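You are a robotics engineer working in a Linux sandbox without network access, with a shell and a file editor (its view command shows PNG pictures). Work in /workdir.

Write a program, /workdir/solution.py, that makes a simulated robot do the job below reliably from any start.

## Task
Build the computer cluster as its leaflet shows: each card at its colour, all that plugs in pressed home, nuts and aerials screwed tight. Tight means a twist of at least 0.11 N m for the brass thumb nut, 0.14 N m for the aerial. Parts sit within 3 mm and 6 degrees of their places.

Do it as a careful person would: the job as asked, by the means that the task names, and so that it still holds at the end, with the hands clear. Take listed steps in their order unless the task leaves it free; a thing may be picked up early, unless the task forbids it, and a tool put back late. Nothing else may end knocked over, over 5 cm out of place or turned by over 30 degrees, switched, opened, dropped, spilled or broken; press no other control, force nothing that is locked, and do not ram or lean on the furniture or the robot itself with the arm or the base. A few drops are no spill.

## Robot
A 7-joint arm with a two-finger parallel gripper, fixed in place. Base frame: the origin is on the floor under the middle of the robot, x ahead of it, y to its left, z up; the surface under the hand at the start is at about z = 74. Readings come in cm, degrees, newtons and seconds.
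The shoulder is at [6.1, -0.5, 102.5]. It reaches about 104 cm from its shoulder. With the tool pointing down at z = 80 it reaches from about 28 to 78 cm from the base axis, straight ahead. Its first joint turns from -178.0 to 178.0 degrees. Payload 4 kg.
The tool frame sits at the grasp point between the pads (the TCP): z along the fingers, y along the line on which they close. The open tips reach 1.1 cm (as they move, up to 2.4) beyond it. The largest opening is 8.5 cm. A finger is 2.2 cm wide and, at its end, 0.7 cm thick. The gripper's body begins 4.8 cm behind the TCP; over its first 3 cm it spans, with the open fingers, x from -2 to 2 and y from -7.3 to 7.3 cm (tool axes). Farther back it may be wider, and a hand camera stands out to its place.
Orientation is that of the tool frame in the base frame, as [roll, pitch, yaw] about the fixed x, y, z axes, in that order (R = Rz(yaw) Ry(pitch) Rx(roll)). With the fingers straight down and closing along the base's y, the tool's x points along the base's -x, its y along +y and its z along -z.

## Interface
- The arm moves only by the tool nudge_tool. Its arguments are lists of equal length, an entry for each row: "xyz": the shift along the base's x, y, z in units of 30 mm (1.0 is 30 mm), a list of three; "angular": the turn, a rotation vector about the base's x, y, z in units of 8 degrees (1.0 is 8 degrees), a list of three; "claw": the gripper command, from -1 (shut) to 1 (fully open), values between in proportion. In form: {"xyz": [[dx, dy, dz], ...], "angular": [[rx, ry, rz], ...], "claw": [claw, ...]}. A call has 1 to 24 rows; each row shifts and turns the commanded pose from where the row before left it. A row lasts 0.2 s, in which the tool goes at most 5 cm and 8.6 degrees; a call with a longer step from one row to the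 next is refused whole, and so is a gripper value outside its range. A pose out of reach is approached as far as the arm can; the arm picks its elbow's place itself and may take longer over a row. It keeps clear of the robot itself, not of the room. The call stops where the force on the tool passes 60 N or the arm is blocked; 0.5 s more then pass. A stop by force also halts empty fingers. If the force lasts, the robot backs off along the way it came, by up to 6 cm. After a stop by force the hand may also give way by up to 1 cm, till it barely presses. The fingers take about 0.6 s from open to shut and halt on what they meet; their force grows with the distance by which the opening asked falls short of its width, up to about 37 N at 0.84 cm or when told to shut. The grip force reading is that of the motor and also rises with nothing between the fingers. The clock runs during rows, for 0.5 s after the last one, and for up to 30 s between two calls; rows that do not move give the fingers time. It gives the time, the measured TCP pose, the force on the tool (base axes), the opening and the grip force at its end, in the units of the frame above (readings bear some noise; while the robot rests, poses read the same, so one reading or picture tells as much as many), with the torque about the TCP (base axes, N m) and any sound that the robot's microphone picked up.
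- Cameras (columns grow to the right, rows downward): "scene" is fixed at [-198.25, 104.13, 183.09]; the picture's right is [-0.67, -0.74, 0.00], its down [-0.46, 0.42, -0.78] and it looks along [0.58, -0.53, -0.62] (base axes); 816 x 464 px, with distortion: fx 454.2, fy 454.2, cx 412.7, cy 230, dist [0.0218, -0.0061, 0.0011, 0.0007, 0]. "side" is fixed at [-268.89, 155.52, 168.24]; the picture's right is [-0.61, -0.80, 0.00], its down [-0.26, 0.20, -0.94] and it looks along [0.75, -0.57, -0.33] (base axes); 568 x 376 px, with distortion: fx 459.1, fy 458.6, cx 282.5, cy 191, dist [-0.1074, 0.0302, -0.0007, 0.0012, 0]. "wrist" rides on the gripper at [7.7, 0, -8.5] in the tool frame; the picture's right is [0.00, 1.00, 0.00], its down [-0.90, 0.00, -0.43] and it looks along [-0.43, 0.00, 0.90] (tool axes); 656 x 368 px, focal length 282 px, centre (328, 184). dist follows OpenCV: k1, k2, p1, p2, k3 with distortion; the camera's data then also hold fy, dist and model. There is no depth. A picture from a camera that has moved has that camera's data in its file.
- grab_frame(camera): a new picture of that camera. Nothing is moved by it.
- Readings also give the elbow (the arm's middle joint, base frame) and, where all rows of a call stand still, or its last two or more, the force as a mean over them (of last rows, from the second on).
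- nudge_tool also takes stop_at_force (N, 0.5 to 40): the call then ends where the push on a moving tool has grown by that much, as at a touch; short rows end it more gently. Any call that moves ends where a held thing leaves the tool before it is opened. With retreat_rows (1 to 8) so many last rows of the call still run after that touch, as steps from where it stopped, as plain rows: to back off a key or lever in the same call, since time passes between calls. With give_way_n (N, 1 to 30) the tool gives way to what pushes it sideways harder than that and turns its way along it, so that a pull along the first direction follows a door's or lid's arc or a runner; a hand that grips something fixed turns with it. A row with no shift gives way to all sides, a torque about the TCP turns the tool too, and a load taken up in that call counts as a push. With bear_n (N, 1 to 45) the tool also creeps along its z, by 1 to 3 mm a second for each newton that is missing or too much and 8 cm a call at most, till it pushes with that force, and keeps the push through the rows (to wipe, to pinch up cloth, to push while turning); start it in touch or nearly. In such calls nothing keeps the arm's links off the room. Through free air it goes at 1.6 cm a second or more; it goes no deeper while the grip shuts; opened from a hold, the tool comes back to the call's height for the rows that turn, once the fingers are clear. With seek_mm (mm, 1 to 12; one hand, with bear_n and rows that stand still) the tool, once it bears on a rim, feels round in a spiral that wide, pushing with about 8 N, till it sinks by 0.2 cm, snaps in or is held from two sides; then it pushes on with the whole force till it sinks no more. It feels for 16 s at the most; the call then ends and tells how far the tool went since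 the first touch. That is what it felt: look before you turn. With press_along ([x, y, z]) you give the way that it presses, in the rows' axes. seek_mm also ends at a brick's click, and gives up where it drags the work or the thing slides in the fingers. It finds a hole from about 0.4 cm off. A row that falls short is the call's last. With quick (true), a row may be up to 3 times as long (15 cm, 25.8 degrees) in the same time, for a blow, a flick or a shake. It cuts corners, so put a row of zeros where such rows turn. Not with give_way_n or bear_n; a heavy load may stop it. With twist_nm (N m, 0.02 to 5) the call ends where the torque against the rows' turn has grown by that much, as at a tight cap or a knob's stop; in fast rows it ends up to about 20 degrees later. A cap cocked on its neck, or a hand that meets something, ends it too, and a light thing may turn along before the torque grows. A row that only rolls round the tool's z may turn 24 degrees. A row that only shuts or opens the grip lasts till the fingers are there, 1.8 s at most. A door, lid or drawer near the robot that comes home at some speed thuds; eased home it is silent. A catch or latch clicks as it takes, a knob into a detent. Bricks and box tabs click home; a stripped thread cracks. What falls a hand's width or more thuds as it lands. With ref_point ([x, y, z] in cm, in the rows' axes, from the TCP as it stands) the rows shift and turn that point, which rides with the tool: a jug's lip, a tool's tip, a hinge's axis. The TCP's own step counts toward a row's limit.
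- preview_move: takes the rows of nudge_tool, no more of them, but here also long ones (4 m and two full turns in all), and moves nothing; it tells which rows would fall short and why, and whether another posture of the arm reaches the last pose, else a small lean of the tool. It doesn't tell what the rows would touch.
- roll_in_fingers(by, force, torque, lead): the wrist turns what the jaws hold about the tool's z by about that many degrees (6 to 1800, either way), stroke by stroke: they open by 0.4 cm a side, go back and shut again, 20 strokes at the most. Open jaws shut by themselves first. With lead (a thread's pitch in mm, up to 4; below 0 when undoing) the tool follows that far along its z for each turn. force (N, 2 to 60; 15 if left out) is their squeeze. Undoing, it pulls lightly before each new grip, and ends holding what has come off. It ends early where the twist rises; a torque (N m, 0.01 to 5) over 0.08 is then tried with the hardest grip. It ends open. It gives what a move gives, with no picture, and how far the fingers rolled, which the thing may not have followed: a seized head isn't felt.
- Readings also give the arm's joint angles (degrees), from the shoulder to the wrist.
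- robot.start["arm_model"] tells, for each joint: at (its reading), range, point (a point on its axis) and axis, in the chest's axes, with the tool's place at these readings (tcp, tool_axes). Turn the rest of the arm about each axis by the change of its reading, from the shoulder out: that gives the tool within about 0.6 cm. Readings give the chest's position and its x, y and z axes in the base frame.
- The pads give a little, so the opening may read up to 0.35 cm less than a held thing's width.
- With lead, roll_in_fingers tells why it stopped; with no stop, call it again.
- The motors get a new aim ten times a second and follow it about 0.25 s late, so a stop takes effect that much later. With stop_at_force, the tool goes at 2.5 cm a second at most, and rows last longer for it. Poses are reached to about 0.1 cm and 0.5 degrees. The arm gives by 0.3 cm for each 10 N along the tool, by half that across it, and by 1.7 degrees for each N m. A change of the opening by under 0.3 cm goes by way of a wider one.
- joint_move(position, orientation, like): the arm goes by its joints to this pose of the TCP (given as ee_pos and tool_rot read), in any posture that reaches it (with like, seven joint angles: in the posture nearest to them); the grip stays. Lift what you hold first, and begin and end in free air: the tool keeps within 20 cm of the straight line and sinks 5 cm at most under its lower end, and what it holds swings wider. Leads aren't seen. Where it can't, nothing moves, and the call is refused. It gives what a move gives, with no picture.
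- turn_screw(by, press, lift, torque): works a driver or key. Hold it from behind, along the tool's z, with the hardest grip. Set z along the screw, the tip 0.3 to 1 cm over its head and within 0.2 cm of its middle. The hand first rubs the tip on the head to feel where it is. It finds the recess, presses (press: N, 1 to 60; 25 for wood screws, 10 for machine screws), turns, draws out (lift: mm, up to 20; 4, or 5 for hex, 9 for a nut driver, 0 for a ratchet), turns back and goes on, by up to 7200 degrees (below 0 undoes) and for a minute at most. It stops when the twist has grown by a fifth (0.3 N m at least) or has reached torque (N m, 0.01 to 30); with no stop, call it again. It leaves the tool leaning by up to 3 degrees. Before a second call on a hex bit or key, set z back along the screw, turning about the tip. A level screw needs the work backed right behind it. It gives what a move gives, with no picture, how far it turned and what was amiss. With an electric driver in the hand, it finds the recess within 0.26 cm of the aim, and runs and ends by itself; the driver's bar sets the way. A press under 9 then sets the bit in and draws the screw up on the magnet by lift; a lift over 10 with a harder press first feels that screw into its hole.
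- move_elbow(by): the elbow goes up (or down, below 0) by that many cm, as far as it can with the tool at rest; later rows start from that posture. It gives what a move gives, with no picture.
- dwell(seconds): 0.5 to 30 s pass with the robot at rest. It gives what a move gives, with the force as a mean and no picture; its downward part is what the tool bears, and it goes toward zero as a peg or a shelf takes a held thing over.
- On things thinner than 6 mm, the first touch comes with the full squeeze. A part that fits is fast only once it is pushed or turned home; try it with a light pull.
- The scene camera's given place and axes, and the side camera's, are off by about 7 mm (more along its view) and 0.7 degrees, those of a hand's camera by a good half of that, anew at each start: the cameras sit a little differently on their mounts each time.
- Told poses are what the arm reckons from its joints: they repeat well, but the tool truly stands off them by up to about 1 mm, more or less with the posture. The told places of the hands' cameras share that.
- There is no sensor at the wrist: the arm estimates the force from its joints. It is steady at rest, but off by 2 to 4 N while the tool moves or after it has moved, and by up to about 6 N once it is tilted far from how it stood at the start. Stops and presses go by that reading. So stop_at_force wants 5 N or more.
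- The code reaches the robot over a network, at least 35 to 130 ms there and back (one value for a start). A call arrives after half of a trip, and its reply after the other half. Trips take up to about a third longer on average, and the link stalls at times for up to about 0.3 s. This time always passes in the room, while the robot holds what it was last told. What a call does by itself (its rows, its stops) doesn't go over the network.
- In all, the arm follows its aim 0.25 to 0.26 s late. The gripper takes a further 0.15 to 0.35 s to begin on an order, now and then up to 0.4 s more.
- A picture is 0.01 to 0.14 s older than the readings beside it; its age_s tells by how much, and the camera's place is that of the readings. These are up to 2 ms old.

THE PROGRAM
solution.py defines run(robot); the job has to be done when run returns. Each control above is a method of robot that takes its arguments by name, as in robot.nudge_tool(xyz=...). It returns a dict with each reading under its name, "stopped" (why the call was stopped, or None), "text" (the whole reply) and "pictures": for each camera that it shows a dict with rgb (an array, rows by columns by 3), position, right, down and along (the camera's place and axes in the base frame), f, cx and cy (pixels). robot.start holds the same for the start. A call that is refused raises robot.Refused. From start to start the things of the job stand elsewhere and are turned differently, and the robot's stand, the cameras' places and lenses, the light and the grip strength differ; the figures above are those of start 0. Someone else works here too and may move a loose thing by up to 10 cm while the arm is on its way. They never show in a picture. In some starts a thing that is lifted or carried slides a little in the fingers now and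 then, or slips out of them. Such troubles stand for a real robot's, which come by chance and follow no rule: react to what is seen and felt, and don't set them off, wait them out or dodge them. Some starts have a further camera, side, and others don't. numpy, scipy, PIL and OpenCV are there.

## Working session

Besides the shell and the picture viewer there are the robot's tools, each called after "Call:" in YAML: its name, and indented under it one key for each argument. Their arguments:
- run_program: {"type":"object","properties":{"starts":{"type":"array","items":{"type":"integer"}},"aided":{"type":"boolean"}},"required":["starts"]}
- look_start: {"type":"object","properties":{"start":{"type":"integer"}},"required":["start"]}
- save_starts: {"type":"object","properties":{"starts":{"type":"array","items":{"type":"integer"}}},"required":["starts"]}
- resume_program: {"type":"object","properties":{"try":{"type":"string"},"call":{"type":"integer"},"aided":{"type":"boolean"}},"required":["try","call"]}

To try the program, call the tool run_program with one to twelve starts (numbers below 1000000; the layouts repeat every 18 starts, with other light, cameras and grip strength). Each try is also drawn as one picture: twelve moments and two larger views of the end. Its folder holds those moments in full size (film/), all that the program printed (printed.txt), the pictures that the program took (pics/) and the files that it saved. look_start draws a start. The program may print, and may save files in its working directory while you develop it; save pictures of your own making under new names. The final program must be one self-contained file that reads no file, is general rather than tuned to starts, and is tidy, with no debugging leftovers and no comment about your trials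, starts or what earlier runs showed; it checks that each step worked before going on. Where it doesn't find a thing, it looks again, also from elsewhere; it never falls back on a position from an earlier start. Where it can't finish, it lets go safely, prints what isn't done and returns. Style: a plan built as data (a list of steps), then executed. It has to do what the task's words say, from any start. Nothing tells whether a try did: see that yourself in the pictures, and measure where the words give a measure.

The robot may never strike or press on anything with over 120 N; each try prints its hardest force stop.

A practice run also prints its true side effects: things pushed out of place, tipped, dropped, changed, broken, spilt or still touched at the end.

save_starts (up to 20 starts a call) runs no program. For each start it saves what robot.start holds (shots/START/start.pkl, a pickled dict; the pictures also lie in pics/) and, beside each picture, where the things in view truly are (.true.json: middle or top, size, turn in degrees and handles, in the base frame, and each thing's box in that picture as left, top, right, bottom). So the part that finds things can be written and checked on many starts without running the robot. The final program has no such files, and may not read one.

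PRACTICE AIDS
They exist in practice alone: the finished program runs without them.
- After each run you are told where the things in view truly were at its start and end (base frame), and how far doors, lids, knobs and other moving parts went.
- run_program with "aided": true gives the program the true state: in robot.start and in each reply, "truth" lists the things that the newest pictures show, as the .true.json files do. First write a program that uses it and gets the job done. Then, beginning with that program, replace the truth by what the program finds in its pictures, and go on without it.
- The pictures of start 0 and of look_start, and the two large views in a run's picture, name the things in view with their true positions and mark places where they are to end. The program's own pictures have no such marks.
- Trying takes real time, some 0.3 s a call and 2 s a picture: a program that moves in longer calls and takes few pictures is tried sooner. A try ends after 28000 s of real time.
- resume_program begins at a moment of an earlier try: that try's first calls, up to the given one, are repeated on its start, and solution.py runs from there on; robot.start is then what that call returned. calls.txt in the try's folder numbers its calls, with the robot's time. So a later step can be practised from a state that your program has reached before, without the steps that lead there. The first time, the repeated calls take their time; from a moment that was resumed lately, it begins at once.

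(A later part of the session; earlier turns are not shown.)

View /workdir/v/a.png

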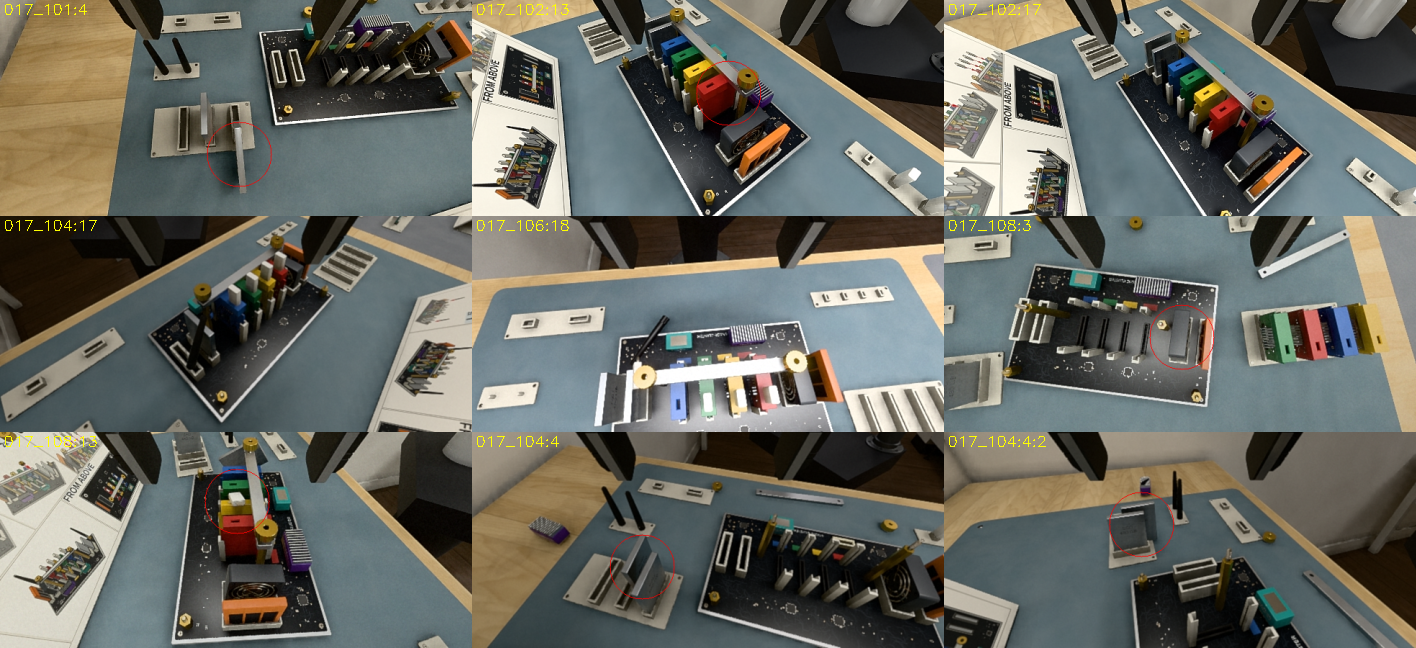

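```bash
cd /workdir && wc -l src/*.py && cat src/a_geometry.py src/b_models.py
```

```text
  178 src/a_geometry.py
  160 src/b_models.py
  316 src/c_vision.py
  233 src/d_search.py
  141 src/e_arm.py
  205 src/f_scene.py
  149 src/g_grips.py
  194 src/h_scout.py
  395 src/i_builder.py
 1971 total
"""Builds the computer cluster as its leaflet shows.

The wrist camera is matched against solid models of the parts to find them, on the table
and in the fingers. The plan (PLAN) lists the leaflet's steps; each is carried out, checked
by force and by sight, and tried again where it did not work. Lengths are in cm.
"""
import contextlib
import itertools
import statistics
from dataclasses import dataclass, field
from functools import cached_property, lru_cache

import cv2
import numpy as np
from scipy.linalg import block_diag
from scipy.ndimage import map_coordinates, uniform_filter
from scipy.spatial import ConvexHull
from scipy.spatial.transform import Rotation

# ---------------------------------------------------------------- poses and solids

EX, EY, EZ = np.eye(3)
norm = np.linalg.norm


def pose(at=(0, 0, 0), axes=None):
    result = np.eye(4)
    result[:3, 3] = at
    if axes is not None:
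        result[:3, :3] = axes
    return result


def turn(axis, degrees):
    return pose(axes=cv2.Rodrigues(axis * np.radians(degrees))[0])


def inverse(frame):
    return pose(-frame[:3, 3] @ frame[:3, :3], frame[:3, :3].T)


def apply(frame, points):
    return np.asarray(points) @ frame[:3, :3].T + frame[:3, 3]


def moved(frame, step):
    """The frame shifted by step[:3] and turned about its origin by step[3:] (radians)."""
    return pose(frame[:3, 3] + step[:3], cv2.Rodrigues(np.array(step[3:], float))[0] @ frame[:3, :3])


def step_between(start, end):
    """The step for which moved(start, step) is end."""
    rotation = Rotation.from_matrix(end[:3, :3] @ start[:3, :3].T)
    return np.r_[end[:3, 3] - start[:3, 3], rotation.as_rotvec()]


def apart(first, second):
    """Distance and angle (degrees) between two poses."""
    step = step_between(first, second)
    return norm(step[:3]), np.degrees(norm(step[3:]))


def raised(frame, height):
    return pose(EZ * height) @ frame


def unit(vectors):
    return vectors / (norm(vectors, axis=-1, keepdims=True) + 1e-12)


def aligned(frame, axis, target, pivot):
    """The frame turned about the pivot by the least that takes the axis to the target."""
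    rotation = Rotation.align_vectors(target, axis)[0].as_matrix()
    return pose(pivot, rotation) @ pose(-pivot) @ frame


def bearing_of(vector):
    return np.degrees(np.arctan2(vector[1], vector[0]))


def beyond(corners, spots):
    """How far the spots lie outside the corners' outline, as seen from above."""
    sides = ConvexHull(corners[:, :2]).equations
    return (spots[:, :2] @ sides[:, :2].T + sides[:, 2]).max(1)


class Solid:
    """A convex body between two counter-clockwise rings of corners."""

    def __init__(self, lower, upper, paint, rounded=False):
        count = len(lower)
        self.paint, self.rounded = paint, rounded
        self.corners = np.vstack([lower, upper]).astype(float)
        ring = np.arange(count)
        onward = (ring + 1) % count
        triples = self.corners[np.vstack([np.c_[ring, onward, ring + count],
                                          [2, 1, 0], [count, count + 1, count + 2]])]
        normals = unit(np.cross(triples[:, 1] - triples[:, 0], triples[:, 2] - triples[:, 0]))
        self.planes = np.c_[normals, -(normals * triples[:, 0]).sum(1)]
        self.edges = self.corners[np.vstack([np.c_[ring, onward], np.c_[ring, onward] + count,
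                                             np.c_[onward, onward + count]])]
        self.edge_normals = normals[np.vstack([np.c_[ring, np.full(count, count)],
                                               np.c_[ring, np.full(count, count + 1)],
                                               np.c_[ring, onward]])]
        self.outline_only = np.r_[np.zeros(2 * count, bool), np.full(count, rounded)]

    def placed(self, at):
        return Solid(*np.split(apply(at, self.corners), 2), self.paint, self.rounded)


def box(width, depth, bottom, top, paint, x=0.0, y=0.0):
    ring = np.array([[-1, -1], [1, -1], [1, 1], [-1, 1]]) * [width / 2, depth / 2] + [x, y]
    return Solid(np.c_[ring, [bottom] * 4], np.c_[ring, [top] * 4], paint)


def rod(diameter, bottom, top, paint, x=0.0, y=0.0, sides=12, top_diameter=None):
    """A prism or cone; with more than six sides it stands for a round one."""
    angles = np.arange(sides) * 2 * np.pi / sides
    ring = np.c_[np.cos(angles), np.sin(angles)] / 2
    upper = ring * (top_diameter or diameter) + [x, y]
    return Solid(np.c_[ring * diameter + [x, y], [bottom] * sides], np.c_[upper, [top] * sides],
                 paint, rounded=sides > 6)


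def slab(width, section, paint):
    """A convex section in the y-z plane, drawn out along x."""
    ring = np.array(section)[ConvexHull(section).vertices]
    return Solid(*(np.c_[[side * width / 2] * len(ring), ring] for side in (-1, 1)), paint)


def pocket(width, depth, wall, bottom, top, paint, x=0.0, y=0.0):
    """Four walls round an opening of the given width and depth."""
    return [solid for side in (-1, 1) for solid in (
        box(wall, depth + 2 * wall, bottom, top, paint, x + side * (width + wall) / 2, y),
        box(width, wall, bottom, top, paint, x, y + side * (depth + wall) / 2))]


class Shape:
    """Several solids as one rigid body, in arrays."""
    FACES = 14

    def __init__(self, solids):
        self.solids = solids
        self.planes = np.array([np.resize(s.planes, (self.FACES, 4)) for s in solids])
        self.corners = np.array([np.resize(s.corners, (2 * self.FACES, 3)) for s in solids])
        self.edges = np.vstack([s.edges for s in solids])
        self.edge_normals = np.vstack([s.edge_normals for s in solids])
        self.outline_only = np.concatenate([s.outline_only for s in solids])
        self.edge_solid = np.repeat(np.arange(len(solids)), [len(s.edges) for s in solids])
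        self.paints = np.array([s.paint for s in solids], float)
        self.low, self.high = self.corners.min((0, 1)), self.corners.max((0, 1))
        self.middle = (self.low + self.high) / 2
        self.radius = norm(self.high - self.middle)

    @cached_property
    def dots(self):
        """Points all along the edges."""
        return np.vstack([np.linspace(start, end, min(int(norm(end - start) * 3) + 1, 60), False)
                          for start, end in self.edges])

    def distance(self, points, limit):
        """How near the points come (below 0 if inside), or the limit if they stay farther off."""
        points = points[((points > self.low - limit) & (points < self.high + limit)).all(1)]
        point, solid = np.nonzero(((points[:, None] > self.corners.min(1) - limit)
                                   & (points[:, None] < self.corners.max(1) + limit)).all(2))
        planes = self.planes[solid]
        outside = np.einsum("nfk,nk->nf", planes[..., :3], points[point]) + planes[..., 3]
        return outside.max(1).min(initial=limit)


def clearance(shape, at, bodies, limit=1.0):
    """The gap between a shape and bodies, which are (shape, pose) pairs, up to the limit."""
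    for other, other_at in bodies:
        relative = inverse(other_at) @ at
        if norm(apply(relative, shape.middle) - other.middle) < shape.radius + other.radius + limit:
            limit = other.distance(apply(relative, shape.dots), limit)
            limit = shape.distance(apply(inverse(relative), other.dots), limit)
    return limit

# ---------------------------------------------------------------- what the things look like

# A paint is a colour as seen from above, and how surely it shows as that.
# The hand's paint only hides what is behind it.
MAT, WOOD, HAND = (120, 140, 145, 0.6), (206, 176, 128, 0.6), (0, 0, 0, -1)
CREAM, WHITE, PAPER = (212, 206, 186, 1), (244, 246, 234, 1), (260, 257, 243, 0.3)
BOARD, BLACK, GRAPHITE = (66, 66, 65, 1), (35, 34, 32, 1), (80, 81, 79, 1)
SILVER, STEEL, FINS = (215, 215, 210, 0.5), (195, 198, 194, 0.3), (140, 136, 140, 0.2)
BRASS, ORANGE, TIN = (204, 165, 62, 0.7), (250, 150, 80, 1), (175, 165, 142, 0.6)
TEAL, PURPLE, LABEL = (72, 180, 170, 1), (130, 96, 178, 1), (165, 155, 130, 0.3)
CARD_PAINTS = {"red": (235, 92, 78, 1), "yellow": (244, 210, 112, 1),
               "green": (90, 175, 116, 1), "blue": (90, 135, 219, 1)}

TABLE = 74.0
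BOARD_TOP = 1.06
CARD_HEIGHT = 8.35
SLOTS = (-4.8, -1.6, 1.6, 4.8)
LABEL_Y, RAIL_Y, RAIL_TOP = -4.3, 3.23, 6.2
POSTS = [(-7.8, -1.4), (7.8, -1.4)]
JACKS = [(-13.26, 7.4), (13.26, 7.4)]
ROUND = 0


@dataclass(eq=False)
class Kind:
    """A sort of thing. Its first solid is the one to grip; its origin is under its foot."""
    name: str
    shape: Shape
    symmetry: int = 2       # how often it is the same in a turn about z, or ROUND
    jaws: tuple = ()        # its axes along which the fingers may close, the best first
    alike: tuple = ()       # other directions that may point down, with the thing as good as upright
    pockets: tuple = ()     # of a rack: (kind, place) pairs
    marks: tuple = ()       # (point, paint, weight) by which to spot it, if not by its shape

    def twins(self, step=15):
        """The turns about z that leave the thing as it is."""
        return [turn(EZ, angle) for angle in range(0, 360, 360 // self.symmetry if self.symmetry else step)]

    @property
    def stands(self):
        """Whether its foot is wide enough to leave it upright on the table."""
        corners = self.shape.corners.reshape(-1, 3)
        return np.ptp(corners[corners[:, 2] < 0.01, :2], axis=0).min() > 0.13 * self.shape.high[2]

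    @cached_property
    def rests(self):
        """The poses in which it can rest on level ground, upright first."""
        if not self.jaws:
            return [pose()]
        planes = ConvexHull(self.shape.corners.reshape(-1, 3)).equations
        weight = self.shape.middle * 0.7 + self.shape.solids[0].corners.mean(0) * 0.3
        downs, rests = [-EZ, *self.alike], [pose()]
        for down, offset in zip(planes[:, :3], planes[:, 3]):
            foot = weight - down * (weight @ down + offset)
            known = max((apply(twin, downs) @ down).max() for twin in self.twins())
            if (planes[:, :3] @ foot + planes[:, 3]).max() < 1e-6 and known < 0.98:
                tip = Rotation.align_vectors(-EZ, down)[0].as_matrix()
                downs.append(down)
                rests.append(pose(-tip @ foot, tip))
        return rests


def card_shape(paint):
    return Shape([box(1.6, 5.6, 6.95, CARD_HEIGHT, paint), box(0.16, 6.4, 0.75, 6.95, paint),
                  box(0.16, 4.0, 0, 0.75, BRASS, y=0.65), box(0.8, 2.6, 2.7, 5.3, FINS, x=0.48),
                  box(0.42, 1.03, 8, CARD_HEIGHT + 0.002, BLACK, y=1.4)])


def chassis_shape():
    solids = [box(29.55, 17.55, 0, BOARD_TOP, BOARD), box(30.3, 18.3, 0.78, 0.89, SILVER)]
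    for x in SLOTS:
        solids.append(box(2.22, 0.92, 1, BOARD_TOP + 0.01, LABEL, x, LABEL_Y))
        solids += [box(0.94, 0.75, BOARD_TOP, RAIL_TOP, CREAM, x, y) for y in (-RAIL_Y, RAIL_Y)]
    for place in POSTS:
        solids += [rod(1.1, BOARD_TOP, 9.6, BRASS, *place, sides=6), rod(0.48, 9.6, 11, SILVER, *place)]
    for place in JACKS:
        solids += [rod(1.32, BOARD_TOP, 3, BRASS, *place, sides=6), rod(0.54, 3, 4, SILVER, *place)]
    for width, depth, top, x, y in ((2, 6, 2.6, -10.2, 0), (0.8, 6, 2.6, -13.4, 0),
                                    (0.8, 5.4, 3.2, 10.4, 0), (0.8, 5.4, 3.2, 13.4, 0),
                                    (2.6, 0.6, 1.9, -5.2, -6.9), (1.4, 0.8, 1.9, 5.2, -6.9)):
        solids += pocket(width + 0.03, depth + 0.03, 0.34, BOARD_TOP, top, CREAM, x, y)
    return Shape(solids)


def rack(name, plate, foot, wall_top, pockets, symmetry=2, lean=0):
    """A plate with pockets, given as (kind, x, width, depth); one without a width is a peg."""
    solids = [plate]
    for _, x, width, depth in pockets:
        solids += (pocket(width, depth, 0.3, 0.35, wall_top, CREAM, x) if width
                   else [rod(depth, 0.35, wall_top, CREAM, x)])
    places = tuple((kind, pose((x, 0, foot)) @ turn(EY, lean)) for kind, x, _, _ in pockets)
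    return Kind(name, Shape(solids), symmetry, pockets=places)


POWER = Kind("power module", Shape([box(5, 2.54, 0.72, 2.6, PURPLE), box(4.64, 2.42, 2.6, 3.35, FINS),
                                    box(2.6, 0.6, 0, 0.75, BLACK)]), jaws=(1, 0))
RADIO = Kind("radio module", Shape([box(3.75, 2.37, 0.77, 2.55, TEAL), box(2.45, 1.53, 2.5, 2.56, TIN),
                                    box(1.4, 0.8, 0, 0.77, BLACK)]), jaws=(1, 0))
FILTER = Kind("dust filter", Shape([box(0.8, 6, 0, 7, ORANGE)]
                                   + [box(0.81, 1.45, 0.6, 5.5, BLACK, y=y) for y in (-1.75, 0, 1.75)]),
              jaws=(0, 1))
FAN = Kind("fan", Shape([box(2, 5.88, 0, 5.92, GRAPHITE)]), jaws=(0, 1), alike=(EY, EZ))
DRIVE = Kind("drive", Shape([box(0.8, 5.4, 0, 7.8, STEEL)]), jaws=(0, 1))
CARDS = {colour: Kind(f"{colour} card", card_shape(paint), 1, (0, 1))
         for colour, paint in CARD_PAINTS.items()}
BAR = Kind("locking bar", Shape([box(17.37, 1.49, 0, 0.78, SILVER)]
                                + [rod(0.56, -0.002, 0.782, GRAPHITE, x) for x, _ in POSTS]),
           jaws=(1,), alike=(EZ,))
NUT = Kind("thumb nut", Shape([rod(2.2, 0.3, 1.27, BRASS), rod(1.2, 0, 0.3, BRASS),
                               rod(0.58, -0.002, 1.272, BLACK)]), ROUND, (0,))
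STICK = Kind("boot stick", Shape([box(0.77, 1.53, 0.72, 3.37, WHITE), box(0.28, 0.84, 0, 0.75, STEEL)]),
             jaws=(0, 1))
AERIAL = Kind("aerial", Shape([rod(1.22, 2.5, 8.9, BLACK, top_diameter=0.75), rod(1.26, 0, 2.5, BLACK)]),
              ROUND, (0,))
CHASSIS = Kind("chassis", chassis_shape(), 1)
RECLINED = turn(EX, -30)
LEAFLET = Kind("leaflet", Shape([box(42, 0.2, 0.3, 31, PAPER).placed(RECLINED),
                                 box(11.2, 0.22, 1.4, 8.2, BOARD, x=12.5).placed(RECLINED)]), 1,
               marks=(*((apply(RECLINED, (x, 0, 1.2)), PAPER, 0.14) for x in range(-18, 6, 4)),
                      *(((x, -1, 0), PAPER, -0.06) for x in range(-18, 19, 4)),
                      *((apply(RECLINED, (side * x, 0, z)), PAPER, weight)
                        for x, weight in ((20, 0.06), (22, -0.06)) for side in (-1, 1) for z in (1.2, 3, 7)),
                      *((apply(RECLINED, (x, 0, z)), PAPER, -0.05) for x in (8, 12, 17) for z in (3, 7))))
GROUND = Shape([box(400, 400, TABLE - 20, TABLE, MAT)])
RACKS = [
    rack("card rack", box(15.6, 8.4, 0, 0.35, CREAM), 0.41, 1.7,
         [(CARDS[colour], x, 0.22, 6.5)
          for colour, x in zip(("yellow", "blue", "red", "green"), (-5.4, -1.8, 1.8, 5.4))], 1, lean=2.6),
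    rack("drive rack", box(15.6, 7.6, 0, 0.35, CREAM), 0.4, 1.7,
         [(DRIVE, -5.2, 0.9, 5.5), (DRIVE, -1.2, 0.9, 5.5), (FILTER, 2.8, 0.9, 6.1)], 1),
    rack("stick rack", box(15, 3, 0, 0.35, CREAM), 0.5, 1.25,
         [(STICK, x, 0.3, 0.86) for x in (-5.1, -1.7, 1.7, 5.1)]),
    rack("aerial rack", box(8, 3, 0, 0.35, CREAM), 0.4, 1.3, [(AERIAL, x, 0, 0.45) for x in (-2, 2)]),
    rack("module rack", box(16, 4.4, 0, 0.35, CREAM), 0.45, 1.2,
         [(POWER, -4.2, 2.7, 0.7), (RADIO, 4, 1.5, 0.9)], 1),
]


def finger_tip(opening):
    """How far the finger tips reach beyond the TCP."""
    return np.sqrt(5.749 ** 2 - (opening / 2 - 0.55) ** 2) - 3.3


@lru_cache(maxsize=None)
def hand_shape(opening, whole=True):
    """The fingers with their links, and if whole also the palm, the wrist and the camera."""
    y, z, wide = opening / 2, finger_tip(opening), 6.4 + 0.11 * opening
    sections = [
        (2.2, [(y, z), (y + 0.7, z), (y + 0.7, z - 3.75), (y, z - 3.75)]),
        (1.6, [(y + 0.6, z - 0.1), (y + 1.2, z - 0.8), (y + 1.55, z - 3.4), (y + 0.6, z - 3.75)]),
        (1.6, [(y + 0.3, z - 3.8), (y + 1.5, z - 3.4), (y + 3.2, z - 4.5), (y + 0.3, z - 5.5)]),
        (3.3, [(y + 0.2, z - 4.4), (y + 0.9, z - 3.9), (y + 1.6, z - 4.3), (2.6, -8.5), (0.6, -8.5)]),
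        (2.7, [(y + 1.4, z - 5), (y + 2.9, z - 4.4), (wide, -6.8), (wide, -9.5), (2, -9.5)])]
    solids = [slab(width, np.multiply(section, (side, 1)), HAND)
              for width, section in sections for side in (-1, 1)]
    if whole:
        solids += [box(4, 6, -7.8, -4.8, HAND), box(7.6, 9, -12, -7.8, HAND),
                   box(6.2, 9.6, -12.5, -7.2, HAND, x=6.6), rod(10, -35, -12, HAND)]
    return Shape(solids)
```

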